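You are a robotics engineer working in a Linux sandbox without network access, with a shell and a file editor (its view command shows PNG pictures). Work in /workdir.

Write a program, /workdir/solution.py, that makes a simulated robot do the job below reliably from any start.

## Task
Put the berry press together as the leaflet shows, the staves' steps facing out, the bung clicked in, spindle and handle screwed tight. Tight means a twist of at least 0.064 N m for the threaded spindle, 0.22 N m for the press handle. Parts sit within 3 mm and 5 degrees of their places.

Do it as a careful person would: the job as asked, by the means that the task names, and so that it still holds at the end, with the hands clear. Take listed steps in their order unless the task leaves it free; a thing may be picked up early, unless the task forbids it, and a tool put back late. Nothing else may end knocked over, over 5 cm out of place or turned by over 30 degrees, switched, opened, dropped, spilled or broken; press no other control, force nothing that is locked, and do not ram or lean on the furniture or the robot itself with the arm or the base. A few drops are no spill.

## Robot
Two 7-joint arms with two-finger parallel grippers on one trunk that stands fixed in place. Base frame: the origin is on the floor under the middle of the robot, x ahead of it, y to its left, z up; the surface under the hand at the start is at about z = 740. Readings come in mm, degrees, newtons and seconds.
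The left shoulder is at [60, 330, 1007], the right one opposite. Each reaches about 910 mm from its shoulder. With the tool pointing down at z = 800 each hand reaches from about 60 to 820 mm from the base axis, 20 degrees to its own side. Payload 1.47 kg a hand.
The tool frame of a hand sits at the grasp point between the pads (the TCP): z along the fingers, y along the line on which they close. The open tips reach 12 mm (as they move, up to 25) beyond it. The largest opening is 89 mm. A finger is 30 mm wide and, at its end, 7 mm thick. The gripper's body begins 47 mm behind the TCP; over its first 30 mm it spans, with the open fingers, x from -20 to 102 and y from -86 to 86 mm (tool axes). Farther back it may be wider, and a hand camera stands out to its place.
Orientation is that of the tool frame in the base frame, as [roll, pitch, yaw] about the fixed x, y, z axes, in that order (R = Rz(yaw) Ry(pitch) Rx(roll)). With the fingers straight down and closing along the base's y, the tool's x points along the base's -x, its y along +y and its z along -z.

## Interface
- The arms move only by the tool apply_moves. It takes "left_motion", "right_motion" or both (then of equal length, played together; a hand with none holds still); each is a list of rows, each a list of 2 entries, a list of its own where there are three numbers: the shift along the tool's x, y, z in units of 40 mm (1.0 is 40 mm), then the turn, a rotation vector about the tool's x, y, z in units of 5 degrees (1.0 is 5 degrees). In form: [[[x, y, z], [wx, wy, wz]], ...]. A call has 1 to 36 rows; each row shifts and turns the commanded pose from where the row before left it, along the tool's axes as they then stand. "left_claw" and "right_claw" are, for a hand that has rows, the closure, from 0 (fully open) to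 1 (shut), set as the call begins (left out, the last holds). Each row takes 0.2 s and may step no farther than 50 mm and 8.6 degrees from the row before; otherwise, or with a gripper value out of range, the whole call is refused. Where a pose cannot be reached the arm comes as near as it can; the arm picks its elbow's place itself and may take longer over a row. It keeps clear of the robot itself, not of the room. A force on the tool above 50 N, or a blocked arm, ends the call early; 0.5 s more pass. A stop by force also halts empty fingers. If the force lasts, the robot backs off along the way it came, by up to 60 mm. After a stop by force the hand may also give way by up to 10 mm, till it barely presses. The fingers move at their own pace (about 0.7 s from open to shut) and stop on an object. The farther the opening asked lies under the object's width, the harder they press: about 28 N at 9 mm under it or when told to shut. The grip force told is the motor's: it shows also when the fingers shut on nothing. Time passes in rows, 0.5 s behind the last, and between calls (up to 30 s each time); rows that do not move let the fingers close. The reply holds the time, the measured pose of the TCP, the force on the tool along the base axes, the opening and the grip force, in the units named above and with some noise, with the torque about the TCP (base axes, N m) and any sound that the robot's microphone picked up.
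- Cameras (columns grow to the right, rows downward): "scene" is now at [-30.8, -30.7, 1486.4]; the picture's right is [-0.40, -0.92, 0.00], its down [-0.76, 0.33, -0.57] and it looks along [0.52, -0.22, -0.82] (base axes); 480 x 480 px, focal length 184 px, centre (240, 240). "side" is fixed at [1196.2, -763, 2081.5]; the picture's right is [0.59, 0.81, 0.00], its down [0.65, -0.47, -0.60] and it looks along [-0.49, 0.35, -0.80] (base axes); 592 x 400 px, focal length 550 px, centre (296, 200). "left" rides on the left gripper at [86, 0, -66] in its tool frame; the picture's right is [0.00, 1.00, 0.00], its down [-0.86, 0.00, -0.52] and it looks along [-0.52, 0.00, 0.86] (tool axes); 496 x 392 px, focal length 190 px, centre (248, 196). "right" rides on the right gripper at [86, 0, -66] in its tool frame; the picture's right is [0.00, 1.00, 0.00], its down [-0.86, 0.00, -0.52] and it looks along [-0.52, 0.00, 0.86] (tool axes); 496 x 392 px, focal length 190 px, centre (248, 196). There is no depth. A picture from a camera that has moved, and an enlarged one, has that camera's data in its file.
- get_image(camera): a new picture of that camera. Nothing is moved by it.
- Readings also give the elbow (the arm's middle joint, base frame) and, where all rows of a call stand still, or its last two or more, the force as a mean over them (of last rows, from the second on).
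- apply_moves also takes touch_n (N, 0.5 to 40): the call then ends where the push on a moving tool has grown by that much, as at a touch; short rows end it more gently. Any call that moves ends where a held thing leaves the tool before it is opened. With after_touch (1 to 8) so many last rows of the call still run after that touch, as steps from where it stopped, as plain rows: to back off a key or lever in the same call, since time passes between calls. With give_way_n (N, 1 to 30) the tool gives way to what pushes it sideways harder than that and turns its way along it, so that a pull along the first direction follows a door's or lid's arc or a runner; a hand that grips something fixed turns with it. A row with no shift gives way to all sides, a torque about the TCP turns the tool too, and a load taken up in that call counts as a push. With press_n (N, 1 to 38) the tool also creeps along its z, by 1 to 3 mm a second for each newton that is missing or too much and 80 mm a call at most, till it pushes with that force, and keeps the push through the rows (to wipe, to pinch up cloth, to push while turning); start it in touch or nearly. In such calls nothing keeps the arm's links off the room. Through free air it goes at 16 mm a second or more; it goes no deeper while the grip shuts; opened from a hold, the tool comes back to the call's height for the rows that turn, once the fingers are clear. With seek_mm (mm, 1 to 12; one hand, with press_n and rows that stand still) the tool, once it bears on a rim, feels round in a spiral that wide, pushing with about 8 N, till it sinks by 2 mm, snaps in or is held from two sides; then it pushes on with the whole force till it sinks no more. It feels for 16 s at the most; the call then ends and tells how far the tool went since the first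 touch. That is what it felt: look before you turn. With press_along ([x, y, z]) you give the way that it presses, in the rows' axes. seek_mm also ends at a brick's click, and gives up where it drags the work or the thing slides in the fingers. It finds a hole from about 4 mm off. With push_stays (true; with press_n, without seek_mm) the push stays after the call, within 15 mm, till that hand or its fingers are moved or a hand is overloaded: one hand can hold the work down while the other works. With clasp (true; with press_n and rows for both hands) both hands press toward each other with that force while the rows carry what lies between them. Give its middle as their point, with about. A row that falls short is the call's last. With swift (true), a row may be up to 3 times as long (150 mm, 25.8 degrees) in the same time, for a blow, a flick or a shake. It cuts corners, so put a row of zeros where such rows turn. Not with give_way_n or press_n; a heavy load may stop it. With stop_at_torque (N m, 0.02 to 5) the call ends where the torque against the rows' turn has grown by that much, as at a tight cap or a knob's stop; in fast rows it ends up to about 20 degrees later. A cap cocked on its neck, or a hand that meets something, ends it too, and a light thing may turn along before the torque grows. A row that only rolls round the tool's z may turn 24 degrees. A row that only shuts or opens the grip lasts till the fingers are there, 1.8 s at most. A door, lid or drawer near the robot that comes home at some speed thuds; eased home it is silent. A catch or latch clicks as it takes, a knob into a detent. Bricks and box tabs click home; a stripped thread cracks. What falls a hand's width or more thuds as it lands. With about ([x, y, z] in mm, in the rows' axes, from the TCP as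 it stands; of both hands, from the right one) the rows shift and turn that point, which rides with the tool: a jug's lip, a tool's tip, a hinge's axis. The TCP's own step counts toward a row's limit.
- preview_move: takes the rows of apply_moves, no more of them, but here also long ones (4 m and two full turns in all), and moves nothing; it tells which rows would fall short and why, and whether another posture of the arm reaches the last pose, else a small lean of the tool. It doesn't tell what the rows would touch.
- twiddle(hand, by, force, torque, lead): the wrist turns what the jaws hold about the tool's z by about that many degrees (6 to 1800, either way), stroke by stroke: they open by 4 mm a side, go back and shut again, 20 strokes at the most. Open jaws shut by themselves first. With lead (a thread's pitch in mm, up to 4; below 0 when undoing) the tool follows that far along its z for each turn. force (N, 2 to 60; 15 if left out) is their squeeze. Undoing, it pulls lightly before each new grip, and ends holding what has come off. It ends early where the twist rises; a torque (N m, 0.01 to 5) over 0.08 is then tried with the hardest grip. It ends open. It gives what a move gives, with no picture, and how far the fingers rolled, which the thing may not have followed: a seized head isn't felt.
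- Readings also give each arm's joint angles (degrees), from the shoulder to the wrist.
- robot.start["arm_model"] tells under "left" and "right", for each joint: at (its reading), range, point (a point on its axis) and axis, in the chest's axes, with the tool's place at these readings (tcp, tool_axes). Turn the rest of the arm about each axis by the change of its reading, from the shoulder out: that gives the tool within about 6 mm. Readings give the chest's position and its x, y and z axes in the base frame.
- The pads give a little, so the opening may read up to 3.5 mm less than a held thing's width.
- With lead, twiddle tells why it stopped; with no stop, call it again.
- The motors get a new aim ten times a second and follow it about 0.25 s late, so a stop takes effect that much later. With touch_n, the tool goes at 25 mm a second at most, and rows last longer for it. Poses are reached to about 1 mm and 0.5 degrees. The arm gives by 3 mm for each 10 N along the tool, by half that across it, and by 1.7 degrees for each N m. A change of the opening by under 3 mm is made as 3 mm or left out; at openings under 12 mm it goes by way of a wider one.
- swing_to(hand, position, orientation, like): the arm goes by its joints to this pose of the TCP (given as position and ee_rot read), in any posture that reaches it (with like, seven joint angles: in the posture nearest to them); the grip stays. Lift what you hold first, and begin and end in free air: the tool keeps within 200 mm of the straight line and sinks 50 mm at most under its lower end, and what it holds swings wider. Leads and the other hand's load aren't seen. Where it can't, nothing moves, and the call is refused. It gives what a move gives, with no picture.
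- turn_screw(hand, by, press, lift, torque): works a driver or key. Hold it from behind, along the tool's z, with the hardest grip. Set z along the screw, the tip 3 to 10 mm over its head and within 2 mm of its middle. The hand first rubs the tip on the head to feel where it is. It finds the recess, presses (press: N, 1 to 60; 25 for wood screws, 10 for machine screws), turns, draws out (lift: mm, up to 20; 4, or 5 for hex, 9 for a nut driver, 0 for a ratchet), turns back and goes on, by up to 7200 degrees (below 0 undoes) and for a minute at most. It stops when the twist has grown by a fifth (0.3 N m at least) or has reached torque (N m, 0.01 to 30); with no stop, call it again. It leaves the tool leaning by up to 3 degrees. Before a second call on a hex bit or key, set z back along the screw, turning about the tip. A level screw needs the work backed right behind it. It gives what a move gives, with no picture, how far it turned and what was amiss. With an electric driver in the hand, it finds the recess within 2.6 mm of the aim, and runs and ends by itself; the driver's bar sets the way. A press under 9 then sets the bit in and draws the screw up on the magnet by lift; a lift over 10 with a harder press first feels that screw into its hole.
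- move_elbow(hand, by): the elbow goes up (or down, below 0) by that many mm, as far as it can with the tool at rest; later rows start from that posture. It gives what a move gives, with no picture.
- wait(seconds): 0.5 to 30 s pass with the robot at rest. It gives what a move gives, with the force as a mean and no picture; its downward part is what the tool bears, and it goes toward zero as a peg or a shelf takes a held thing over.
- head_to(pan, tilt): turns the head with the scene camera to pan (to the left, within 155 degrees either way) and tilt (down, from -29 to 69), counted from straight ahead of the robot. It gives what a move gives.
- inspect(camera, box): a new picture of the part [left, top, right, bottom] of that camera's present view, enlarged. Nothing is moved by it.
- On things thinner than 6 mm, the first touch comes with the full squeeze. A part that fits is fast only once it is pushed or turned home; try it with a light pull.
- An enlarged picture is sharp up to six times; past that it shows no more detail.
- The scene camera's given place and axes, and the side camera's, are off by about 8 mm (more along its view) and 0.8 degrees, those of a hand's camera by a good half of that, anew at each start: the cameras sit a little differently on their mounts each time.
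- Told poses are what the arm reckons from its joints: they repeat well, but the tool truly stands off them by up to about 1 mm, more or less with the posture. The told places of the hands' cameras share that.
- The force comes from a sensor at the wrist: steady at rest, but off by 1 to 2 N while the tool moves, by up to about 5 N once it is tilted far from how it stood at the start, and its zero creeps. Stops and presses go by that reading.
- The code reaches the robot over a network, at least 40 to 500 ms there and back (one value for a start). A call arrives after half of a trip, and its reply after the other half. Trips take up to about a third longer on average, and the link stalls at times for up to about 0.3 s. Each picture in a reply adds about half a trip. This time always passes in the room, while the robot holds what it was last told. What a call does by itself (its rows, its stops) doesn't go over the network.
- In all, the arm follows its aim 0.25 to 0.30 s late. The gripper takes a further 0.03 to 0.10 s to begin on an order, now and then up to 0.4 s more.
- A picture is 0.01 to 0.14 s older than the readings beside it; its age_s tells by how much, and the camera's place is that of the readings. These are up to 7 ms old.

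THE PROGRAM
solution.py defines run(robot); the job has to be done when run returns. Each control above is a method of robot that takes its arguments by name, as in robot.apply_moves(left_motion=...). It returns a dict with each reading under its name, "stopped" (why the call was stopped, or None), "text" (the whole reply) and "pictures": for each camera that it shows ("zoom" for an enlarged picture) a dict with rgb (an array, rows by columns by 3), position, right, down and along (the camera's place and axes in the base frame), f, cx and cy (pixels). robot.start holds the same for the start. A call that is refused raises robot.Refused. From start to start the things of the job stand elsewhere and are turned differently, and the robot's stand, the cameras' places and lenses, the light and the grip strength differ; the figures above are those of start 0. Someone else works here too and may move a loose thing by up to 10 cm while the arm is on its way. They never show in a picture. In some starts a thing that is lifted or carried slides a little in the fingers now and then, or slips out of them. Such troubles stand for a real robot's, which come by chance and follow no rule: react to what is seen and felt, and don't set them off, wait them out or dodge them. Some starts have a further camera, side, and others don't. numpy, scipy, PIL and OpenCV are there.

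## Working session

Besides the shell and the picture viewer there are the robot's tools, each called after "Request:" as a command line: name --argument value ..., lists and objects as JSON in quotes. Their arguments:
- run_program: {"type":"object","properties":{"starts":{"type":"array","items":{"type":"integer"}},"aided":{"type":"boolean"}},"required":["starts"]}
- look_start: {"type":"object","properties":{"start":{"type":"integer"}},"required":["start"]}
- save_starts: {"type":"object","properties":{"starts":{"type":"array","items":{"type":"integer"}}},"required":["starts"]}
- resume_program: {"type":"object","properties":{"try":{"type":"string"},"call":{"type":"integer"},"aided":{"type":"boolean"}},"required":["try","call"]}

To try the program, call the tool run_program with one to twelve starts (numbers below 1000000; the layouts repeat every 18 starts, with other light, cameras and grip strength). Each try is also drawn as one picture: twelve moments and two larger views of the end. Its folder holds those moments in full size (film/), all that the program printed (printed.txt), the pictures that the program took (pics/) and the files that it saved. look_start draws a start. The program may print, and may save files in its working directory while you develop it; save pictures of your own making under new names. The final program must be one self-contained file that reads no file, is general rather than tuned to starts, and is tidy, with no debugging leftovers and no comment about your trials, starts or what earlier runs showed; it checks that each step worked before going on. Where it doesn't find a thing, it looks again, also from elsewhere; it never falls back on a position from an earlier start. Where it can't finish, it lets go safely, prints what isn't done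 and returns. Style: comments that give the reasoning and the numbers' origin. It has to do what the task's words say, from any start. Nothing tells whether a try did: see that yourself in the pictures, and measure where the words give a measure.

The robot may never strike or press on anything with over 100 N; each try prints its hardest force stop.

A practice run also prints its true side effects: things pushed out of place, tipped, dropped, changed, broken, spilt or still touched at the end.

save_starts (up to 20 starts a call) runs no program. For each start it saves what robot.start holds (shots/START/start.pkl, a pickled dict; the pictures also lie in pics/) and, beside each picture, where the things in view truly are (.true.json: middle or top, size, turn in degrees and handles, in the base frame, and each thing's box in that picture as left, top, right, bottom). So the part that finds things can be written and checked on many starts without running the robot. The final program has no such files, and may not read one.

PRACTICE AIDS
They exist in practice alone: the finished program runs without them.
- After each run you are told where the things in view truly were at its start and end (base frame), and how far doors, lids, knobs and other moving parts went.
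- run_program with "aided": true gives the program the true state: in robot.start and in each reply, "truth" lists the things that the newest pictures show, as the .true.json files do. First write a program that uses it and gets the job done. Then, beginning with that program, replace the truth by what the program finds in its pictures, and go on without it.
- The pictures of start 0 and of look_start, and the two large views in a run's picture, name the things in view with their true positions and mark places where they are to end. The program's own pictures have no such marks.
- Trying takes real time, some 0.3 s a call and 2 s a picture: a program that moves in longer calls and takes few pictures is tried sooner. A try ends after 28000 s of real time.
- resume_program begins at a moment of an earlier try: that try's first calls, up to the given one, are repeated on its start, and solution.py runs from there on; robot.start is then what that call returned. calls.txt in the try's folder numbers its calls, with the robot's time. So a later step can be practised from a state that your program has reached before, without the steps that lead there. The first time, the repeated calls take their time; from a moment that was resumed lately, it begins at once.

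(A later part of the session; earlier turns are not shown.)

Request:
run_program --starts '[240,241,242,243,244,245,246,247,248,249,250,251]'

```text
start 240: the program ran to its end; ended at 2618 s after 1614 calls; force stops 0; side effects: none; picture: runs/047_start240/film.png
truly, at the start (base frame, mm): oak stave middle [598.0, 285.0, 798.0], turned -170.0 degrees; oak stave middle [607.0, 232.0, 798.0], turned -170.0 degrees; oak stave middle [616.0, 179.0, 798.0], turned -170.0 degrees; oak stave middle [625.0, 125.0, 798.0], turned -170.0 degrees; oak stave middle [634.0, 72.0, 798.0], turned -170.0 degrees; oak stave middle [647.0, 294.0, 798.0], turned -170.0 degrees; oak stave middle [656.0, 240.0, 798.0], turned -170.0 degrees; oak stave middle [665.0, 187.0, 798.0], turned -170.0 degrees; oak stave middle [674.0, 134.0, 798.0], turned -170.0 degrees; oak stave middle [683.0, 81.0, 798.0], turned -170.0 degrees; steel hoop middle [721.0, -418.0, 748.0], turned 97.0 degrees; pressing plate middle [519.0, -338.0, 757.0], turned -169.0 degrees; spacer block middle [440.0, -250.0, 757.0], turned -177.0 degrees; spacer block middle [489.0, 224.0, 757.0], turned -19.0 degrees; iron pressure washer middle [430.0, -460.0, 745.0], turned -164.0 degrees; threaded spindle middle [650.0, -574.0, 801.0], turned -79.0 degrees
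truly, at the end (base frame, mm): oak stave middle [605.0, -97.0, 812.0], turned 90.0 degrees; oak stave middle [656.0, -133.0, 812.0], turned 18.0 degrees; oak stave middle [636.0, -194.0, 812.0], turned -55.0 degrees; oak stave middle [574.0, -194.0, 812.0], turned -126.0 degrees; oak stave middle [554.0, -166.0, 812.0], turned -162.0 degrees; oak stave middle [554.0, -133.0, 812.0], turned 162.0 degrees; oak stave middle [573.0, -107.0, 812.0], turned 126.0 degrees; oak stave middle [636.0, -107.0, 812.0], turned 54.0 degrees; oak stave middle [656.0, -167.0, 812.0], turned -18.0 degrees; oak stave middle [605.0, -204.0, 813.0], turned -90.0 degrees; steel hoop middle [605.0, -150.0, 849.0], turned -90.0 degrees; pressing plate middle [604.0, -151.0, 777.0], turned -90.0 degrees; spacer block middle [605.0, -150.0, 811.0], turned 180.0 degrees; spacer block middle [606.0, -151.0, 845.0], turned 91.0 degrees; iron pressure washer middle [606.0, -150.0, 867.0], turned -53.0 degrees; threaded spindle middle [605.0, -150.0, 838.0], turned 30.0 degrees
w 3 (left hand): the held thing left the tool; the commanded pose is now the measured one
Setback in fitting the bung: the bung has slipped out of the fingers.
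Setback in fitting stave 2: stave 2 would not enter its seat.
Setback in fitting the lower block: the fingers did not get the block.
right joints allow a turn about the tool's z of: [190.0, -180.0]
chest position: [-0.1, 0.1, 1006.9]
chest axes: [[1.0, -0.0001, 0.0], [0.0001, 1.0, 0.0], [0.0, 0.0, 1.0]]
heard: thud
stopped in row 6 (right hand): the held thing left the tool; the commanded pose is now the measured one
Setback in fitting the upper block: the block has slipped out of the fingers.
The press is together.
cpu 204.083942648

start 241: the program ran to its end; ended at 1933 s after 1126 calls; force stops 0; side effects: none; picture: runs/047_start241/film.png
truly, at the start (base frame, mm): oak stave middle [596.0, 221.0, 798.0], turned -179.0 degrees; oak stave middle [597.0, 167.0, 798.0], turned -179.0 degrees; oak stave middle [597.0, 113.0, 798.0], turned -179.0 degrees; oak stave middle [598.0, 59.0, 798.0], turned -179.0 degrees; oak stave middle [599.0, 5.0, 798.0], turned -179.0 degrees; oak stave middle [646.0, 222.0, 798.0], turned -179.0 degrees; oak stave middle [647.0, 168.0, 798.0], turned -179.0 degrees; oak stave middle [647.0, 114.0, 798.0], turned -179.0 degrees; oak stave middle [648.0, 60.0, 798.0], turned -179.0 degrees; oak stave middle [649.0, 6.0, 798.0], turned -179.0 degrees; steel hoop middle [541.0, -346.0, 748.0], turned 1.0 degrees; pressing plate middle [389.0, -315.0, 757.0], turned -174.0 degrees; spacer block middle [362.0, 160.0, 757.0], turned -73.0 degrees; spacer block middle [371.0, 44.0, 757.0], turned 148.0 degrees; iron pressure washer middle [357.0, -536.0, 745.0], turned -2.0 degrees; threaded spindle middle [492.0, -466.0, 801.0], turned -65.0 degrees
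truly, at the end (base frame, mm): oak stave middle [505.0, -97.0, 812.0], turned 90.0 degrees; oak stave middle [556.0, -133.0, 812.0], turned 18.0 degrees; oak stave middle [536.0, -193.0, 812.0], turned -54.0 degrees; oak stave middle [473.0, -194.0, 812.0], turned -126.0 degrees; oak stave middle [454.0, -167.0, 812.0], turned -162.0 degrees; oak stave middle [454.0, -134.0, 812.0], turned 162.0 degrees; oak stave middle [474.0, -107.0, 812.0], turned 126.0 degrees; oak stave middle [536.0, -107.0, 812.0], turned 54.0 degrees; oak stave middle [556.0, -167.0, 812.0], turned -18.0 degrees; oak stave middle [505.0, -204.0, 812.0], turned -90.0 degrees; steel hoop middle [505.0, -151.0, 848.0], turned 90.0 degrees; pressing plate middle [504.0, -150.0, 777.0], turned -89.0 degrees; spacer block middle [506.0, -150.0, 845.0], turned -88.0 degrees; spacer block middle [506.0, -150.0, 811.0], turned -180.0 degrees; iron pressure washer middle [505.0, -151.0, 867.0], turned 129.0 degrees; threaded spindle middle [505.0, -150.0, 838.0], turned 42.0 degrees
Setback in fitting the bung: the bung lies otherwise than it seemed.
chest position: [0.1, 0.2, 1006.9]
chest axes: [[1.0, 0.0, 0.0], [0.0, 1.0, 0.0], [0.0, 0.0, 1.0]]
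head pan, tilt: [-15.0, 51.1]
heard: thud
stopped in row 10 (left hand): the held thing left the tool; the commanded pose is now the measured one
Setback in fitting stave 8: the stave has slipped out of the fingers.
The press is together.
cpu 260.387463897

start 242: the program ran to its end; ended at 1918 s after 1211 calls; force stops 1, the hardest at 50 N; side effects: none; picture: runs/047_start242/film.png
truly, at the start (base frame, mm): oak stave middle [498.0, 204.0, 798.0], turned -165.0 degrees; oak stave middle [512.0, 152.0, 798.0], turned -165.0 degrees; oak stave middle [525.0, 100.0, 798.0], turned -165.0 degrees; oak stave middle [539.0, 47.0, 798.0], turned -165.0 degrees; oak stave middle [553.0, -5.0, 798.0], turned -165.0 degrees; oak stave middle [547.0, 217.0, 798.0], turned -165.0 degrees; oak stave middle [560.0, 165.0, 798.0], turned -165.0 degrees; oak stave middle [574.0, 112.0, 798.0], turned -165.0 degrees; oak stave middle [587.0, 60.0, 798.0], turned -165.0 degrees; oak stave middle [601.0, 8.0, 798.0], turned -165.0 degrees; steel hoop middle [652.0, -446.0, 748.0], turned -22.0 degrees; pressing plate middle [321.0, -495.0, 757.0], turned 104.0 degrees; spacer block middle [333.0, -4.0, 757.0], turned -158.0 degrees; spacer block middle [662.0, 110.0, 757.0], turned -88.0 degrees; iron pressure washer middle [656.0, -246.0, 745.0], turned 172.0 degrees; threaded spindle middle [453.0, -561.0, 801.0], turned -110.0 degrees
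truly, at the end (base frame, mm): oak stave middle [505.0, -147.0, 812.0], turned 90.0 degrees; oak stave middle [556.0, -184.0, 812.0], turned 18.0 degrees; oak stave middle [505.0, -253.0, 812.0], turned -90.0 degrees; oak stave middle [474.0, -243.0, 812.0], turned -126.0 degrees; oak stave middle [454.0, -217.0, 812.0], turned -162.0 degrees; oak stave middle [454.0, -184.0, 812.0], turned 162.0 degrees; oak stave middle [473.0, -157.0, 812.0], turned 126.0 degrees; oak stave middle [536.0, -157.0, 812.0], turned 54.0 degrees; oak stave middle [556.0, -217.0, 812.0], turned -18.0 degrees; oak stave middle [536.0, -243.0, 812.0], turned -54.0 degrees; steel hoop middle [505.0, -201.0, 848.0], turned 90.0 degrees; pressing plate middle [504.0, -200.0, 777.0], turned -90.0 degrees; spacer block middle [506.0, -200.0, 811.0], turned 180.0 degrees; spacer block middle [505.0, -200.0, 845.0], turned 92.0 degrees; iron pressure washer middle [505.0, -199.0, 867.0], turned -165.0 degrees; threaded spindle middle [505.0, -200.0, 838.0], turned 13.0 degrees
Setback in fitting the bung: the bung lies otherwise than it seemed.
Setback in fitting stave 10: stave 10 would not enter its seat.
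Setback in fitting the washer: what the fingers took for the washer is stuck.
The press is together.
cpu 119.495282944

start 243: the program ran to its end; ended at 1903 s after 1149 calls; force stops 0; side effects: none; picture: runs/047_start243/film.png
truly, at the start (base frame, mm): oak stave middle [594.0, 253.0, 798.0], turned -170.0 degrees; oak stave middle [603.0, 200.0, 798.0], turned -170.0 degrees; oak stave middle [612.0, 147.0, 798.0], turned -170.0 degrees; oak stave middle [621.0, 93.0, 798.0], turned -170.0 degrees; oak stave middle [631.0, 40.0, 798.0], turned -170.0 degrees; oak stave middle [643.0, 261.0, 798.0], turned -170.0 degrees; oak stave middle [652.0, 208.0, 798.0], turned -170.0 degrees; oak stave middle [661.0, 155.0, 798.0], turned -170.0 degrees; oak stave middle [671.0, 102.0, 798.0], turned -170.0 degrees; oak stave middle [680.0, 49.0, 798.0], turned -170.0 degrees; steel hoop middle [643.0, -350.0, 748.0], turned -10.0 degrees; pressing plate middle [654.0, -533.0, 757.0], turned 95.0 degrees; spacer block middle [513.0, 262.0, 757.0], turned -71.0 degrees; spacer block middle [512.0, 80.0, 757.0], turned -54.0 degrees; iron pressure washer middle [426.0, -529.0, 745.0], turned 129.0 degrees; threaded spindle middle [534.0, -497.0, 801.0], turned -114.0 degrees
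truly, at the end (base frame, mm): oak stave middle [555.0, -96.0, 812.0], turned 90.0 degrees; oak stave middle [606.0, -133.0, 812.0], turned 18.0 degrees; oak stave middle [586.0, -193.0, 812.0], turned -54.0 degrees; oak stave middle [523.0, -193.0, 812.0], turned -126.0 degrees; oak stave middle [504.0, -167.0, 812.0], turned -162.0 degrees; oak stave middle [504.0, -133.0, 812.0], turned 162.0 degrees; oak stave middle [524.0, -107.0, 812.0], turned 126.0 degrees; oak stave middle [586.0, -107.0, 812.0], turned 54.0 degrees; oak stave middle [606.0, -167.0, 812.0], turned -18.0 degrees; oak stave middle [555.0, -203.0, 812.0], turned -90.0 degrees; steel hoop middle [556.0, -150.0, 848.0], turned 90.0 degrees; pressing plate middle [555.0, -150.0, 777.0], turned -90.0 degrees; spacer block middle [555.0, -150.0, 845.0], turned 91.0 degrees; spacer block middle [555.0, -152.0, 811.0], turned 180.0 degrees; iron pressure washer middle [556.0, -151.0, 867.0], turned -113.0 degrees; threaded spindle middle [555.0, -150.0, 838.0], turned -5.0 degrees
Setback in fitting the bung: the bung lies otherwise than it seemed.
The press is together.
cpu 102.865129436

start 244: the program ran to its end; ended at 1520 s after 802 calls; force stops 0; side effects: none; picture: runs/047_start244/film.png
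truly, at the start (base frame, mm): oak stave middle [499.0, 87.0, 798.0], turned -170.0 degrees; oak stave middle [508.0, 34.0, 798.0], turned -170.0 degrees; oak stave middle [518.0, -19.0, 798.0], turned -170.0 degrees; oak stave middle [528.0, -72.0, 798.0], turned -170.0 degrees; oak stave middle [538.0, -125.0, 798.0], turned -170.0 degrees; oak stave middle [548.0, 96.0, 798.0], turned -170.0 degrees; oak stave middle [558.0, 43.0, 798.0], turned -170.0 degrees; oak stave middle [567.0, -10.0, 798.0], turned -170.0 degrees; oak stave middle [577.0, -63.0, 798.0], turned -170.0 degrees; oak stave middle [587.0, -116.0, 798.0], turned -170.0 degrees; steel hoop middle [522.0, -540.0, 748.0], turned -90.0 degrees; pressing plate middle [344.0, -553.0, 757.0], turned 157.0 degrees; spacer block middle [283.0, -49.0, 757.0], turned 23.0 degrees; spacer block middle [422.0, -30.0, 757.0], turned 108.0 degrees; iron pressure washer middle [617.0, -692.0, 745.0], turned -78.0 degrees; threaded spindle middle [351.0, -717.0, 801.0], turned -104.0 degrees
truly, at the end (base frame, mm): oak stave middle [455.0, -246.0, 812.0], turned 90.0 degrees; oak stave middle [505.0, -316.0, 812.0], turned -18.0 degrees; oak stave middle [455.0, -354.0, 812.0], turned -90.0 degrees; oak stave middle [423.0, -344.0, 812.0], turned -126.0 degrees; oak stave middle [404.0, -316.0, 812.0], turned -162.0 degrees; oak stave middle [404.0, -283.0, 812.0], turned 162.0 degrees; oak stave middle [423.0, -257.0, 812.0], turned 126.0 degrees; oak stave middle [486.0, -257.0, 812.0], turned 54.0 degrees; oak stave middle [506.0, -284.0, 812.0], turned 18.0 degrees; oak stave middle [487.0, -343.0, 812.0], turned -54.0 degrees; steel hoop middle [455.0, -300.0, 848.0], turned 90.0 degrees; pressing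 plate middle [455.0, -300.0, 777.0], turned -90.0 degrees; spacer block middle [455.0, -300.0, 811.0], turned -1.0 degrees; spacer block middle [454.0, -300.0, 845.0], turned 91.0 degrees; iron pressure washer middle [455.0, -300.0, 867.0], turned 49.0 degrees; threaded spindle middle [455.0, -300.0, 838.0], turned 18.0 degrees
Setback in fitting the bung: the right arm fell short of its aim.
The press is together.
cpu 84.986963179

start 245: the program ran to its end; ended at 1840 s after 914 calls; force stops 0; side effects: none; picture: runs/047_start245/film.png
truly, at the start (base frame, mm): oak stave middle [513.0, 198.0, 798.0], turned 169.0 degrees; oak stave middle [503.0, 145.0, 798.0], turned 169.0 degrees; oak stave middle [492.0, 92.0, 798.0], turned 169.0 degrees; oak stave middle [482.0, 39.0, 798.0], turned 169.0 degrees; oak stave middle [471.0, -14.0, 798.0], turned 169.0 degrees; oak stave middle [562.0, 188.0, 798.0], turned 169.0 degrees; oak stave middle [552.0, 135.0, 798.0], turned 169.0 degrees; oak stave middle [541.0, 82.0, 798.0], turned 169.0 degrees; oak stave middle [531.0, 29.0, 798.0], turned 169.0 degrees; oak stave middle [521.0, -24.0, 798.0], turned 169.0 degrees; steel hoop middle [542.0, -548.0, 748.0], turned 94.0 degrees; pressing plate middle [377.0, -391.0, 757.0], turned -83.0 degrees; spacer block middle [321.0, 72.0, 757.0], turned 71.0 degrees; spacer block middle [493.0, 288.0, 757.0], turned 115.0 degrees; iron pressure washer middle [279.0, -382.0, 745.0], turned -40.0 degrees; threaded spindle middle [329.0, -555.0, 801.0], turned -90.0 degrees
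truly, at the end (base frame, mm): oak stave middle [424.0, -157.0, 812.0], turned 126.0 degrees; oak stave middle [487.0, -157.0, 812.0], turned 54.0 degrees; oak stave middle [506.0, -216.0, 812.0], turned -18.0 degrees; oak stave middle [455.0, -254.0, 813.0], turned -90.0 degrees; oak stave middle [404.0, -217.0, 812.0], turned -162.0 degrees; oak stave middle [404.0, -184.0, 812.0], turned 162.0 degrees; oak stave middle [455.0, -147.0, 812.0], turned 90.0 degrees; oak stave middle [506.0, -184.0, 812.0], turned 18.0 degrees; oak stave middle [487.0, -243.0, 812.0], turned -54.0 degrees; oak stave middle [424.0, -243.0, 812.0], turned -126.0 degrees; steel hoop middle [455.0, -201.0, 848.0], turned -90.0 degrees; pressing plate middle [455.0, -200.0, 777.0], turned 90.0 degrees; spacer block middle [454.0, -201.0, 811.0], turned 0.0 degrees; spacer block middle [455.0, -201.0, 845.0], turned 92.0 degrees; iron pressure washer middle [455.0, -200.0, 867.0], turned 56.0 degrees; threaded spindle middle [455.0, -200.0, 838.0], turned 40.0 degrees
Setback in fitting the bung: the bung lies otherwise than it seemed.
Setback in fitting the lower block: the fingers did not get the block.
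The press is together.
cpu 120.78232965

start 246: the program ran to its end; ended at 1981 s after 1054 calls; force stops 0; side effects: none; picture: runs/047_start246/film.png
truly, at the start (base frame, mm): oak stave middle [601.0, 229.0, 798.0], turned 170.0 degrees; oak stave middle [592.0, 176.0, 798.0], turned 170.0 degrees; oak stave middle [582.0, 123.0, 798.0], turned 170.0 degrees; oak stave middle [572.0, 70.0, 798.0], turned 170.0 degrees; oak stave middle [562.0, 16.0, 798.0], turned 170.0 degrees; oak stave middle [651.0, 220.0, 798.0], turned 170.0 degrees; oak stave middle [641.0, 167.0, 798.0], turned 170.0 degrees; oak stave middle [631.0, 114.0, 798.0], turned 170.0 degrees; oak stave middle [621.0, 60.0, 798.0], turned 170.0 degrees; oak stave middle [612.0, 7.0, 798.0], turned 170.0 degrees; steel hoop middle [787.0, -523.0, 748.0], turned -101.0 degrees; pressing plate middle [382.0, -439.0, 757.0], turned -73.0 degrees; spacer block middle [384.0, 95.0, 757.0], turned 108.0 degrees; spacer block middle [497.0, 145.0, 757.0], turned 103.0 degrees; iron pressure washer middle [682.0, -348.0, 745.0], turned 177.0 degrees; threaded spindle middle [589.0, -593.0, 801.0], turned -54.0 degrees
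truly, at the end (base frame, mm): oak stave middle [524.0, -157.0, 812.0], turned 125.0 degrees; oak stave middle [587.0, -157.0, 812.0], turned 54.0 degrees; oak stave middle [605.0, -217.0, 812.0], turned -18.0 degrees; oak stave middle [555.0, -253.0, 812.0], turned -90.0 degrees; oak stave middle [504.0, -217.0, 812.0], turned -162.0 degrees; oak stave middle [504.0, -183.0, 812.0], turned 162.0 degrees; oak stave middle [555.0, -147.0, 812.0], turned 90.0 degrees; oak stave middle [606.0, -184.0, 812.0], turned 18.0 degrees; oak stave middle [586.0, -244.0, 812.0], turned -54.0 degrees; oak stave middle [523.0, -243.0, 812.0], turned -126.0 degrees; steel hoop middle [555.0, -201.0, 849.0], turned 90.0 degrees; pressing plate middle [556.0, -200.0, 777.0], turned 90.0 degrees; spacer block middle [555.0, -202.0, 811.0], turned 0.0 degrees; spacer block middle [555.0, -200.0, 845.0], turned 91.0 degrees; iron pressure washer middle [555.0, -199.0, 867.0], turned -67.0 degrees; threaded spindle middle [555.0, -200.0, 838.0], turned 49.0 degrees
Setback in fitting the hoop: the fingers did not get the hoop.
The press is together.
cpu 111.612993174

start 247: the program ran to its end; ended at 1872 s after 965 calls; force stops 0; side effects: none; picture: runs/047_start247/film.png
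truly, at the start (base frame, mm): oak stave middle [419.0, 235.0, 798.0], turned -173.0 degrees; oak stave middle [426.0, 182.0, 798.0], turned -173.0 degrees; oak stave middle [433.0, 128.0, 798.0], turned -173.0 degrees; oak stave middle [440.0, 74.0, 798.0], turned -173.0 degrees; oak stave middle [447.0, 21.0, 798.0], turned -173.0 degrees; oak stave middle [469.0, 242.0, 798.0], turned -173.0 degrees; oak stave middle [476.0, 188.0, 798.0], turned -173.0 degrees; oak stave middle [483.0, 134.0, 798.0], turned -173.0 degrees; oak stave middle [490.0, 81.0, 798.0], turned -173.0 degrees; oak stave middle [497.0, 27.0, 798.0], turned -173.0 degrees; steel hoop middle [543.0, -433.0, 748.0], turned -103.0 degrees; pressing plate middle [403.0, -361.0, 757.0], turned -7.0 degrees; spacer block middle [274.0, 75.0, 757.0], turned -133.0 degrees; spacer block middle [278.0, -271.0, 757.0], turned 5.0 degrees; iron pressure washer middle [309.0, -504.0, 745.0], turned 13.0 degrees; threaded spindle middle [377.0, -577.0, 801.0], turned -91.0 degrees
truly, at the end (base frame, mm): oak stave middle [423.0, -157.0, 812.0], turned 126.0 degrees; oak stave middle [487.0, -157.0, 812.0], turned 54.0 degrees; oak stave middle [487.0, -244.0, 812.0], turned -54.0 degrees; oak stave middle [424.0, -243.0, 812.0], turned -126.0 degrees; oak stave middle [404.0, -217.0, 812.0], turned -162.0 degrees; oak stave middle [404.0, -184.0, 812.0], turned 162.0 degrees; oak stave middle [455.0, -147.0, 812.0], turned 90.0 degrees; oak stave middle [506.0, -183.0, 812.0], turned 19.0 degrees; oak stave middle [506.0, -217.0, 812.0], turned -18.0 degrees; oak stave middle [454.0, -254.0, 812.0], turned -90.0 degrees; steel hoop middle [455.0, -200.0, 848.0], turned -89.0 degrees; pressing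 plate middle [454.0, -200.0, 777.0], turned 91.0 degrees; spacer block middle [456.0, -199.0, 845.0], turned -89.0 degrees; spacer block middle [455.0, -201.0, 811.0], turned -179.0 degrees; iron pressure washer middle [455.0, -199.0, 867.0], turned 140.0 degrees; threaded spindle middle [455.0, -200.0, 838.0], turned 41.0 degrees
chest position: [-0.0, 0.0, 1007.1]
chest axes: [[1.0, -0.0001, 0.0], [0.0001, 1.0, 0.0], [0.0, 0.0, 1.0]]
head pan, tilt: [-16.0, 61.8]
heard: thud
stopped in row 5 (right hand): the held thing left the tool; the commanded pose is now the measured one
Setback in fitting the plate: the plate has slipped out of the fingers.
Setback in fitting the upper block: the fingers did not get the block.
The press is together.
cpu 139.782604821

start 248: the program ran to its end; ended at 2006 s after 1136 calls; force stops 0; side effects: none; picture: runs/047_start248/film.png
truly, at the start (base frame, mm): oak stave middle [533.0, 220.0, 798.0], turned 173.0 degrees; oak stave middle [527.0, 166.0, 798.0], turned 173.0 degrees; oak stave middle [520.0, 113.0, 798.0], turned 173.0 degrees; oak stave middle [514.0, 59.0, 798.0], turned 173.0 degrees; oak stave middle [508.0, 6.0, 798.0], turned 173.0 degrees; oak stave middle [583.0, 214.0, 798.0], turned 173.0 degrees; oak stave middle [577.0, 161.0, 798.0], turned 173.0 degrees; oak stave middle [570.0, 107.0, 798.0], turned 173.0 degrees; oak stave middle [564.0, 53.0, 798.0], turned 173.0 degrees; oak stave middle [557.0, 0.0, 798.0], turned 173.0 degrees; steel hoop middle [544.0, -424.0, 748.0], turned -101.0 degrees; pressing plate middle [374.0, -406.0, 757.0], turned -92.0 degrees; spacer block middle [295.0, 167.0, 757.0], turned -14.0 degrees; spacer block middle [423.0, 15.0, 757.0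], turned 70.0 degrees; iron pressure washer middle [339.0, -535.0, 745.0], turned -112.0 degrees; threaded spindle middle [507.0, -624.0, 801.0], turned -94.0 degrees
truly, at the end (base frame, mm): oak stave middle [423.0, -157.0, 812.0], turned 126.0 degrees; oak stave middle [487.0, -156.0, 812.0], turned 54.0 degrees; oak stave middle [506.0, -216.0, 812.0], turned -18.0 degrees; oak stave middle [455.0, -254.0, 812.0], turned -90.0 degrees; oak stave middle [404.0, -217.0, 812.0], turned -162.0 degrees; oak stave middle [404.0, -184.0, 812.0], turned 162.0 degrees; oak stave middle [455.0, -146.0, 812.0], turned 90.0 degrees; oak stave middle [506.0, -184.0, 812.0], turned 18.0 degrees; oak stave middle [486.0, -243.0, 812.0], turned -53.0 degrees; oak stave middle [424.0, -243.0, 812.0], turned -126.0 degrees; steel hoop middle [454.0, -200.0, 849.0], turned -90.0 degrees; pressing plate middle [454.0, -201.0, 777.0], turned 90.0 degrees; spacer block middle [456.0, -200.0, 845.0], turned 91.0 degrees; spacer block middle [455.0, -200.0, 811.0], turned 1.0 degrees; iron pressure washer middle [455.0, -199.0, 867.0], turned 8.0 degrees; threaded spindle middle [455.0, -200.0, 838.0], turned -43.0 degrees
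ow a turn about the tool's z of: [250.0, -140.0]
chest position: [0.1, -0.0, 1006.9]
chest axes: [[1.0, 0.0, 0.0], [0.0, 1.0, 0.0], [0.0, 0.0, 1.0]]
stopped in row 3 (right hand): the held thing left the tool; the commanded pose is now the measured one
Setback in fitting the lower block: the block has slipped out of the fingers.
chest position: [0.1, -0.0, 1006.9]
chest axes: [[1.0, 0.0, 0.0], [0.0, 1.0, 0.0], [0.0, 0.0, 1.0]]
stopped in row 28 (left hand): the force on the tool changed by as much as was asked; the commanded pose now lies on the row's line, as far along as tSetback in fitting the lower block: the block has slipped out of the fingers.
The press is together.
cpu 162.051888521

start 249: the program ran to its end; ended at 1957 s after 1170 calls; force stops 0; side effects: none; picture: runs/047_start249/film.png
truly, at the start (base frame, mm): oak stave middle [619.0, 284.0, 798.0], turned 168.0 degrees; oak stave middle [608.0, 231.0, 798.0], turned 168.0 degrees; oak stave middle [598.0, 178.0, 798.0], turned 168.0 degrees; oak stave middle [587.0, 125.0, 798.0], turned 168.0 degrees; oak stave middle [576.0, 72.0, 798.0], turned 168.0 degrees; oak stave middle [668.0, 274.0, 798.0], turned 168.0 degrees; oak stave middle [657.0, 221.0, 798.0], turned 168.0 degrees; oak stave middle [647.0, 168.0, 798.0], turned 168.0 degrees; oak stave middle [636.0, 115.0, 798.0], turned 168.0 degrees; oak stave middle [625.0, 62.0, 798.0], turned 168.0 degrees; steel hoop middle [599.0, -339.0, 748.0], turned 112.0 degrees; pressing plate middle [392.0, -337.0, 757.0], turned -33.0 degrees; spacer block middle [654.0, 397.0, 757.0], turned -102.0 degrees; spacer block middle [469.0, 288.0, 757.0], turned -1.0 degrees; iron pressure washer middle [431.0, -512.0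, 745.0], turned -164.0 degrees; threaded spindle middle [617.0, -508.0, 801.0], turned -117.0 degrees
truly, at the end (base frame, mm): oak stave middle [523.0, -57.0, 812.0], turned 126.0 degrees; oak stave middle [586.0, -56.0, 812.0], turned 54.0 degrees; oak stave middle [606.0, -116.0, 812.0], turned -18.0 degrees; oak stave middle [555.0, -154.0, 812.0], turned -90.0 degrees; oak stave middle [505.0, -117.0, 812.0], turned -162.0 degrees; oak stave middle [504.0, -84.0, 812.0], turned 162.0 degrees; oak stave middle [555.0, -47.0, 812.0], turned 90.0 degrees; oak stave middle [606.0, -83.0, 812.0], turned 18.0 degrees; oak stave middle [587.0, -143.0, 813.0], turned -54.0 degrees; oak stave middle [524.0, -143.0, 812.0], turned -126.0 degrees; steel hoop middle [556.0, -100.0, 848.0], turned -89.0 degrees; pressing plate middle [555.0, -99.0, 777.0], turned 90.0 degrees; spacer block middle [555.0, -100.0, 845.0], turned -89.0 degrees; spacer block middle [554.0, -100.0, 811.0], turned 0.0 degrees; iron pressure washer middle [555.0, -99.0, 867.0], turned -47.0 degrees; threaded spindle middle [555.0, -100.0, 838.0], turned -8.0 degrees
Setback in fitting the lower block: the fingers did not get the block.
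The press is together.
cpu 112.216695558

start 250: the program ran to its end; ended at 1745 s after 1016 calls; force stops 0; side effects: none; picture: runs/047_start250/film.png
truly, at the start (base frame, mm): oak stave middle [535.0, 228.0, 798.0], turned 175.0 degrees; oak stave middle [530.0, 175.0, 798.0], turned 175.0 degrees; oak stave middle [525.0, 121.0, 798.0], turned 175.0 degrees; oak stave middle [520.0, 67.0, 798.0], turned 175.0 degrees; oak stave middle [516.0, 13.0, 798.0], turned 175.0 degrees; oak stave middle [585.0, 224.0, 798.0], turned 175.0 degrees; oak stave middle [580.0, 170.0, 798.0], turned 175.0 degrees; oak stave middle [575.0, 116.0, 798.0], turned 175.0 degrees; oak stave middle [570.0, 63.0, 798.0], turned 175.0 degrees; oak stave middle [565.0, 9.0, 798.0], turned 175.0 degrees; steel hoop middle [506.0, -421.0, 748.0], turned -106.0 degrees; pressing plate middle [285.0, -375.0, 757.0], turned -86.0 degrees; spacer block middle [370.0, 59.0, 757.0], turned 176.0 degrees; spacer block middle [331.0, 159.0, 757.0], turned 99.0 degrees; iron pressure washer middle [415.0, -593.0, 745.0], turned 32.0 degrees; threaded spindle middle [299.0, -472.0, 801.0], turned -67.0 degrees
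truly, at the end (base frame, mm): oak stave middle [424.0, -157.0, 812.0], turned 126.0 degrees; oak stave middle [486.0, -157.0, 812.0], turned 54.0 degrees; oak stave middle [506.0, -217.0, 812.0], turned -19.0 degrees; oak stave middle [424.0, -244.0, 812.0], turned -126.0 degrees; oak stave middle [404.0, -217.0, 812.0], turned -162.0 degrees; oak stave middle [404.0, -184.0, 812.0], turned 162.0 degrees; oak stave middle [455.0, -147.0, 812.0], turned 90.0 degrees; oak stave middle [506.0, -184.0, 812.0], turned 18.0 degrees; oak stave middle [486.0, -243.0, 813.0], turned -54.0 degrees; oak stave middle [455.0, -254.0, 812.0], turned -90.0 degrees; steel hoop middle [455.0, -200.0, 849.0], turned -90.0 degrees; pressing plate middle [455.0, -201.0, 777.0], turned -90.0 degrees; spacer block middle [455.0, -199.0, 811.0], turned -180.0 degrees; spacer block middle [456.0, -200.0, 845.0], turned 91.0 degrees; iron pressure washer middle [455.0, -200.0, 867.0], turned 157.0 degrees; threaded spindle middle [455.0, -200.0, 838.0], turned 51.0 degrees
The press is together.
cpu 108.662461398

start 251: the program ran to its end; ended at 2653 s after 1390 calls; force stops 0; side effects: none; picture: runs/047_start251/film.png
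truly, at the start (base frame, mm): oak stave middle [468.0, 199.0, 798.0], turned 174.0 degrees; oak stave middle [462.0, 146.0, 798.0], turned 174.0 degrees; oak stave middle [456.0, 92.0, 798.0], turned 174.0 degrees; oak stave middle [450.0, 38.0, 798.0], turned 174.0 degrees; oak stave middle [444.0, -15.0, 798.0], turned 174.0 degrees; oak stave middle [518.0, 194.0, 798.0], turned 174.0 degrees; oak stave middle [512.0, 140.0, 798.0], turned 174.0 degrees; oak stave middle [506.0, 87.0, 798.0], turned 174.0 degrees; oak stave middle [500.0, 33.0, 798.0], turned 174.0 degrees; oak stave middle [494.0, -21.0, 798.0], turned 174.0 degrees; steel hoop middle [665.0, -482.0, 748.0], turned -68.0 degrees; pressing plate middle [316.0, -397.0, 757.0], turned -136.0 degrees; spacer block middle [276.0, 164.0, 757.0], turned -63.0 degrees; spacer block middle [468.0, 277.0, 757.0], turned 2.0 degrees; iron pressure washer middle [428.0, -446.0, 745.0], turned 75.0 degrees; threaded spindle middle [472.0, -561.0, 801.0], turned -86.0 degrees
truly, at the end (base frame, mm): oak stave middle [424.0, -156.0, 812.0], turned 126.0 degrees; oak stave middle [487.0, -157.0, 812.0], turned 54.0 degrees; oak stave middle [506.0, -216.0, 812.0], turned -18.0 degrees; oak stave middle [455.0, -253.0, 812.0], turned -90.0 degrees; oak stave middle [404.0, -217.0, 812.0], turned -162.0 degrees; oak stave middle [404.0, -183.0, 812.0], turned 162.0 degrees; oak stave middle [455.0, -146.0, 812.0], turned 90.0 degrees; oak stave middle [506.0, -184.0, 812.0], turned 18.0 degrees; oak stave middle [487.0, -243.0, 812.0], turned -54.0 degrees; oak stave middle [424.0, -243.0, 812.0], turned -126.0 degrees; steel hoop middle [455.0, -200.0, 848.0], turned 90.0 degrees; pressing plate middle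 [455.0, -201.0, 777.0], turned -90.0 degrees; spacer block middle [199.0, 100.0, 61.0], turned 57.0 degrees; spacer block middle [454.0, -199.0, 811.0], turned 180.0 degrees; iron pressure washer middle [428.0, -446.0, 745.0], turned 75.0 degrees; threaded spindle middle [455.0, -200.0, 838.0], turned 45.0 degrees
of the fingers.
Setback in fitting the upper block: the block is not where it was.
Setback in fitting the upper block: the block is not where it was.
Setback in fitting the upper block: the block is not where it was.
Setback in fitting the upper block: the block is not where it was.
Setback in fitting the upper block: the block lies otherwise than it seemed.
Setback in fitting the upper block: the fingers did not get the block.
Setback in fitting the upper block: the block lies otherwise than it seemed.
Setback in fitting the upper block: the fingers did not get the block.
Giving up: fitting the upper block did not succeed. Not done: the upper block, the washer, the handle.
cpu 608.16630067
```

```bash
cd /workdir
awk '/===== the lower block/{f=1} f' runs/047_start251/log.txt | grep -v "lookalike\|fallen" | cut -c1-175 | head -60; echo ======242; awk '/===== the washer/{f=1} f' runs/047_start242/log.txt | grep -v "lookalike\|fallen" | cut -c1-175 | head -30
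```

```text
    [115] ===== the lower block 1475.2
    [115] pick block [276.78 163.79 756.9 ] right grip 5 cost 2.25 3.02 direct yaw [-0. -0. -0.] 230.47
    [116] sight 0.88 [0.09 1.26 0.  ] 0.18
    [116] gripped 30.0 [-0.2  1.6 -2. ] [0.68 0.32]
    [116] lifted block [-0.5  0.2 -1.2] [-0.7  1.8 -3.2] None
    [116] lost 0.0 [277.1 165.4 927.5] 7.0, -168.9, 1255.1]
right joints allow a turn about the tool's z of: [220.0, -120.0]
chest position: [0.2, 0.0, 1007.0]
chest axes: [[1.0, 0.0, 0.0], [0.0, 1.0, 0.0], [0.0, 0.0, 1.0]]
heard: thud
stopped in row 3 (right hand): the held thing left the tool; the commanded pose is now the measured one
Setback in fitting the lower block: the block has slipped out of the fingers.
    [128] find block [0.0, 0.89] [405.1  202.05 754.85] [0.43 0.91 0.  ] [-0.91  0.43  0.  ]
    [128] makeshift block [  4.64  34.19 405.1  202.05 770.38  -0.     0.    -1.  ]
    [129] sight 0.77 [ 0.1 -0.6  0. ] 0.34
    [129] gripped 34.0 [-0.1  0.2  0.3] [0.34 0.51]
    [129] lifted block [-0.5  0.  -0.4] [-0.6  0.2 -0.1] None
    [129] set down -0.46 [-0.7  0.5  1.2]
Setback in fitting the lower block: the block had to be moved into the open.
    [141] find block [0.0, 0.75] [318.89 267.44 754.85] [0.43 0.9  0.  ] [-0.9   0.43  0.  ]
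    [141] pick block [469.37 277.93 756.9 ] left grip 0 cost 0.05 14.23 [258.    26.   780.02] yaw [-0.  0.  0.] 189.49
    [142] sight 0.76 [-0.84 -0.06  0.  ] 0.14
    [142] gripped 30.0 [-0.6  0.6  0.3] [0.78 0.22]
    [142] lifted block [ 0.1 -0.2 -0.9] [-0.5  0.4 -0.6] None
    [142] deliver [258.61  25.6  780.3 ] 14.23 [0.  0.2 0. ] 146.79
    [143] held 0.78 [-0.15 -2.56 -2.28] [-0.    0.08  0.  ] [0.43, 0.14, 0.12, 0.39, 0.78]
    [143] set down 2.17 [-0.1  0.5 -0.4]
    [143] pick block [258.   26.  756.9] right grip 5 cost 2.15 3.02 direct yaw [-0.  0.  0.] 209.08
    [144] sight 0.88 [-0.83  0.31  0.  ] 0.09
    [144] gripped 30.0 [ 0.1  2.4 -1.4] [0.91 0.13]
    [144] lifted block [-0.7 -0.6 -1.7] [-0.6  1.8 -3.1] None
    [144] deliver seat 2.78 [-0.1  0.   0. ] 161.79
    [145] held 0.78 [-0.   -0.05  0.03] [ 0.  0. -0.] [0.78, 0.4, 0.26, 0.77, 0.74]
    [146] press 0.87 [ 456.41 -200.23  740.  ] -0.11
    [146] insert [0. 0.] -2.53 [-1.2  1.5 -1.4] [-0.71  0.21]
    [147] seated block 0.8 -0.96 1.43 [ 0.9  -0.38 -0.01]
    [147] ===== the upper block 1714.2
    [147] pick block [318.89 267.44 754.85] left grip 15 cost 2.53 10.87 [308.51 252.07 777.57] yaw [-49.53  23.92   0.  ] 73.54
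    [148] sight 0.72 [-0.36 -1.64  0.  ] 0.32
    [148] gripped 68.0 [-0.6  0.9 -0.1] [0.3  0.49]
    [148] lifted block [-0.2 -0.3 -0.2] [-0.8  0.6 -0.3] None
    [148] lost 19.1 [328.1 285.6 901.6] , 1284.0]
left joints allow a turn about the tool's z of: [20.0, -320.0]
chest position: [0.2, 0.0, 1007.0]
chest axes: [[1.0, 0.0001, -0.0001], [-0.0001, 1.0, 0.0], [0.0001, 0.0, 1.0]]
heard: thud
stopped in row 3 (left hand): the held thing left the tool; the commanded pose is now the measured one
Setback in fitting the upper block: the block has slipped out of the fingers.
    [160] find block [0.0, 0.81] [397.3  282.2  754.85] [0.48 0.88 0.  ] [-0.88  0.48  0.  ]
    [160] pick block [397.3  282.2  754.85] left grip 15 cost 3.04 10.85 [348.51 272.07 777.57] yaw [-48.36  26.2    0.  ] 66.43
    [160] swung [-30.2, -31.9, -5.1, 126.6, -2.6, 85.2, -84.4] None
    [161] sight 0.75 [ 0.51 -0.77  0.  ] 0.5
    [161] gripped 68.0 [-0.7  0.6 -0.1] [0.63 0.36]
    [161] lifted block [ 0.1  0.4 -0.3] [-0.6  1.  -0.4] None
    [161] deliver [348.42 272.65 777.33] 10.85 [-17.35  30.05   0.  ] 221.45
    [162] held 0.76 [ 0.39 -1.84  0.31] [-0.    3.47  0.  ] [0.53, 0.15, 0.14, 0.76, 0.75]
Setback in fitting the upper block: the block has shifted in the fingers.
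    [162] deliver [336.71 286.15 767.67] 23.42 [-51.83   0.02   0.  ] 99.2
    [163] held 0.88 [ 0.   -0.59 -0.74] [-0. -0.  0.] [0.88, 0.86, 0.61, 0.7, 0.77]
    [163] set down 2.37 [-0.6  0.2  0.2]
======242
    [136] ===== the washer 1586.0
    [136] pick washer [ 655.72 -245.9   745.6 ] right grip 0 cost 1.24 0.37 direct yaw [0. 0. 0.] 106.52
    [137] sight 0.75 [ 0.39 -1.07  0.  ] 0.0
    [137] gripped 40.6 [-1.3 -0.3  1.2] [0.55 0.39]
    [137] lifted washer [-0.4  0.   1.7] [-1.7 -0.3  2.9] stopped in row 3 (right hand): the force on the tool passed its limit at 50 N (the readings are from after the stop);
Setback in fitting the washer: what the fingers took for the washer is stuck.
    [149] find handle [0.0, 0.77] [317.54 122.33 753.  ] [0. 0. 1.] [-0.31  0.95  0.  ]
    [154] find washer [0.62, 0.62, 0.59] [ 655.   -246.94  745.6 ] [0. 0. 1.] [ 1.   -0.09  0.  ]
    [154] pick washer [ 655.   -246.94  745.6 ] right grip 0 cost 1.19 0.37 direct yaw [-0.  0.  0.] 241.79
    [155] sight 0.77 [-0.12  0.94  0.  ] 0.0
    [155] gripped 40.3 [-1.   0.1  0.8] [0.28 0.27]
    [155] lifted washer [ 0.1 -0.9 -1.2] [-0.9 -0.8 -0.4] None
    [155] deliver seat 0.37 [0.1 0.1 0. ] 253.61
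    [156] held 0.81 [ 0.   -0.51  0.1 ] [-0.  0.  0.] [0.81, 0.8, 0.33, 0.79, 0.76]
    [157] press 0.79 [ 504.96 -199.94  740.  ] 0.07
    [157] insert [0. 0.] -0.1 [-0.7 -0.5  1.1] [-0.21  0.85]
    [158] seated washer 0.76 1.38 1.02 [ 0.75  1.55 -0.  ]
    [158] ===== the handle 1686.2
    [158] pick handle [317.54 122.33 753.  ] right grip 0 cost 0.24 0.37 direct yaw [-0. -0. -0.] 227.57
    [159] sight 0.84 [-0.04  0.87  0.  ] 0.13
    [159] gripped 28.2 [0.2 0.8 2.3] [0.95 0.13]
    [159] lifted handle [-0.5 -1.  -2.6] [-0.3 -0.2 -0.3] None
    [159] deliver seat 0.37 [-0.  -0.1 -0. ] 253.72
    [160] held 0.79 [-0.    0.75 -0.31] [-0.  0.  0.] [0.79, 0.44, 0.43, 0.75, 0.71]
    [161] press 0.76 [ 504.88 -199.81  740.  ] 0.03
    [161] insert [0. 0.] 0.51 [ 0.7 -0.6 -1.3] [0.06 0.29]
    [161] rolled [ 504.8 -200.5  922.5] [ 2.1 -2.7  3.1] None
    [161] pulled 0.0 [ 3.1 -2.6  1.2] -0.5
    [161] pulled 0.0 [ 3.8 -2.2 -0.5] -0.5
    [161] pulled 0.0 [ 3.1 -3.1 -1.6] -0.5
```

```bash
cd /workdir && for r in 240 245 246 247 249; do echo == $r; grep -B4 -A9 "did not get" runs/047_start$r/log.txt | grep -v "lookalike\|fallen" | cut -c1-175 | head -14; done
```

```text
== 240
    [177] ===== the lower block 2116.7
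    [177] pick block [ 440.2  -249.85  756.9 ] right grip 5 cost 2.04 3.19 direct yaw [-0.  0.  0.] 171.44
    [178] sight 0.86 [0.64 0.08 0.  ] 0.22
    [178] gripped 0.0 [-0.6 -0.2  0.3] [0.51 0.3 ]
Setback in fitting the lower block: the fingers did not get the block.
    [190] find block [0.0, 0.87] [ 501.69 -283.73  756.9 ] [0. 0. 1.] [1.   0.05 0.  ]
    [190] pick block [ 501.69 -283.73  756.9 ] right grip 5 cost 2.64 3.19 direct yaw [-0.  0.  0.] 176.9
    [191] sight 0.87 [1.02 0.35 0.  ] 0.01
    [191] gripped 30.1 [-0.7 -0.4  0.6] [0.14 0.29]
    [191] lifted block [ 0.2  0.  -0.8] [-0.5 -0.4 -0.2] None
    [191] deliver seat 3.2 [ 0. -0.  0.] 161.26
    [192] held 0.78 [-0.   -0.53 -0.11] [ 0.  0. -0.] [0.78, 0.43, 0.29, 0.76, 0.74]
    [193] press 0.83 [ 605.86 -149.64  740.  ] 0.19
    [193] insert [0. 0.] -1.39 [-1.6 -0.8  1.3] [-0.35 -0.41]
== 245
    [109] ===== the lower block 1362.0
    [109] pick block [320.43  72.26 756.9 ] right grip 5 cost 2.07 3.05 direct yaw [-0.  0.  0.] 193.62
    [110] sight 0.87 [0.64 0.39 0.  ] 0.08
    [110] gripped 0.0 [-0.8  0.5 -0.9] [0.88 0.37]
Setback in fitting the lower block: the fingers did not get the block.
    [122] find block [0.0, 0.84] [290.58   4.9  756.9 ] [0. 0. 1.] [0.28 0.96 0.  ]
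    [122] pick block [290.58   4.9  756.9 ] right grip 5 cost 2.09 3.05 direct yaw [-0.  0.  0.] 198.51
    [123] sight 0.87 [0.53 0.77 0.  ] 0.08
    [123] gripped 30.0 [-0.4  0.6 -0.7] [0.78 0.14]
    [123] lifted block [-0.1  0.  -0.6] [-0.5  0.6 -1.3] None
    [123] deliver seat 2.97 [-0.1  0.1  0. ] 161.79
    [124] held 0.82 [ 0.   -0.19 -1.62] [-0.  0.  0.] [0.82, 0.43, 0.28, 0.78, 0.75]
    [125] press 0.85 [ 455.2  -200.12  740.  ] 0.18
    [125] insert [0. 0.] -0.38 [-1.2  0.3 -0.1] [-0.42 -0.59]
== 246
    [109] set down 1.31 [ 0.3 -0.5 -1.8]
    [109] pick hoop [ 714.9  -495.1   748.45] right grip 0 cost 0.09 2.15 direct yaw [0. 0. 0.] 162.12
    [110] sight 0.88 [ 1.37 -1.26  0.  ] 0.02
    [110] gripped 0.0 [ 0.2  0.  -0.1] [0.64 0.48]
Setback in fitting the hoop: the fingers did not get the hoop.
    [122] find hoop [0.0, 0.72] [ 652.25 -470.72  748.45] [0. 0. 1.] [-0.87  0.49  0.  ]
    [122] pick hoop [ 652.25 -470.72  748.45] right grip 0 cost 0.09 2.15 direct yaw [0. 0. 0.] 161.85
    [123] sight 0.86 [0.3  0.59 0.  ] 0.71
    [123] gripped 16.0 [ 0.8  0.2 -0.5] [0.22 0.27]
    [123] lifted hoop [-0.4 -0.5 -2. ] [ 0.4 -0.3 -2.5] None
    [123] deliver seat 2.14 [ 0.2 -0.1  0. ] 263.87
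    [124] held 0.83 [ 0.13 -0.53  0.32] [-0.    1.77  0.  ] [0.59, 0.57, 0.27, 0.83, 0.81]
    [125] press 0.84 [ 555.32 -198.71  740.  ] 0.02
    [125] insert [0. 0.] 22.28 [ 0.4  0.  -1.9] [-0.2   0.61]
== 247
    [123] ===== the upper block 1452.6
    [123] pick block [271.96  75.87 756.9 ] right grip 0 cost 0.08 0.37 direct yaw [-0.  0.  0.] 164.69
    [124] sight 0.88 [0.55 0.5  0.  ] 0.01
    [124] gripped 0.0 [0.3 0.1 0.6] [0.41 0.31]
Setback in fitting the upper block: the fingers did not get the block.
    [136] find block [0.0, 0.73] [279.6   11.03 756.9 ] [0. 0. 1.] [0.63 0.77 0.  ]
    [136] pick block [279.6   11.03 756.9 ] right grip 0 cost 0.03 0.37 direct yaw [-0.  0.  0.] 173.45
    [137] sight 0.87 [0.34 0.48 0.  ] 0.0
    [137] gripped 29.9 [0.2 0.3 0.4] [0.49 0.1 ]
    [137] lifted block [ 0.2 -0.3 -0.4] [0.4 0.  0. ] None
    [137] deliver seat 0.37 [0.1 0.  0. ] 253.22
    [138] held 0.8 [-0.   -0.67 -0.4 ] [-0. -0. -0.] [0.8, 0.36, 0.32, 0.77, 0.76]
    [139] press 0.84 [ 454.37 -198.89  740.  ] 0.09
    [139] insert [0. 0.] 0.1 [0.2 0.  0.9] [0.89 0.33]
== 249
    [120] ===== the lower block 1520.1
    [120] pick block [469.54 289.39 756.9 ] left grip 0 cost 0.03 13.88 [438.   146.   780.02] yaw [0. 0. 0.] 185.1
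    [121] sight 0.83 [ 0.6  -0.99  0.  ] 0.01
    [121] gripped 0.0 [ 0.7 -0.7  0.2] [0.5 0.5]
Setback in fitting the lower block: the fingers did not get the block.
    [133] find block [0.0, 0.9] [441.7  238.78 756.9 ] [0. 0. 1.] [-0.99  0.15  0.  ]
    [133] pick block [441.7  238.78 756.9 ] right grip 5 cost 4.48 3.3 direct yaw [0. 0. 0.] 115.42
    [134] sight 0.85 [ 0.87 -0.29  0.  ] 0.17
    [134] gripped 30.0 [ 0.1  0.5 -0.2] [0.6  0.42]
    [134] lifted block [ 0.  -0.2 -0.4] [ 0.1  0.3 -0.6] None
    [134] deliver seat 3.5 [0.3 0.3 0. ] 155.33
    [135] held 0.74 [-0.   -1.38 -1.18] [ 0. -0. -0.] [0.74, 0.64, 0.33, 0.71, 0.74]
    [136] press 0.86 [556.21 -99.13 740.  ] 0.25
    [136] insert [0. 0.] 0.19 [-0.2  0.2  0.6] [-1.09  0.54]
```

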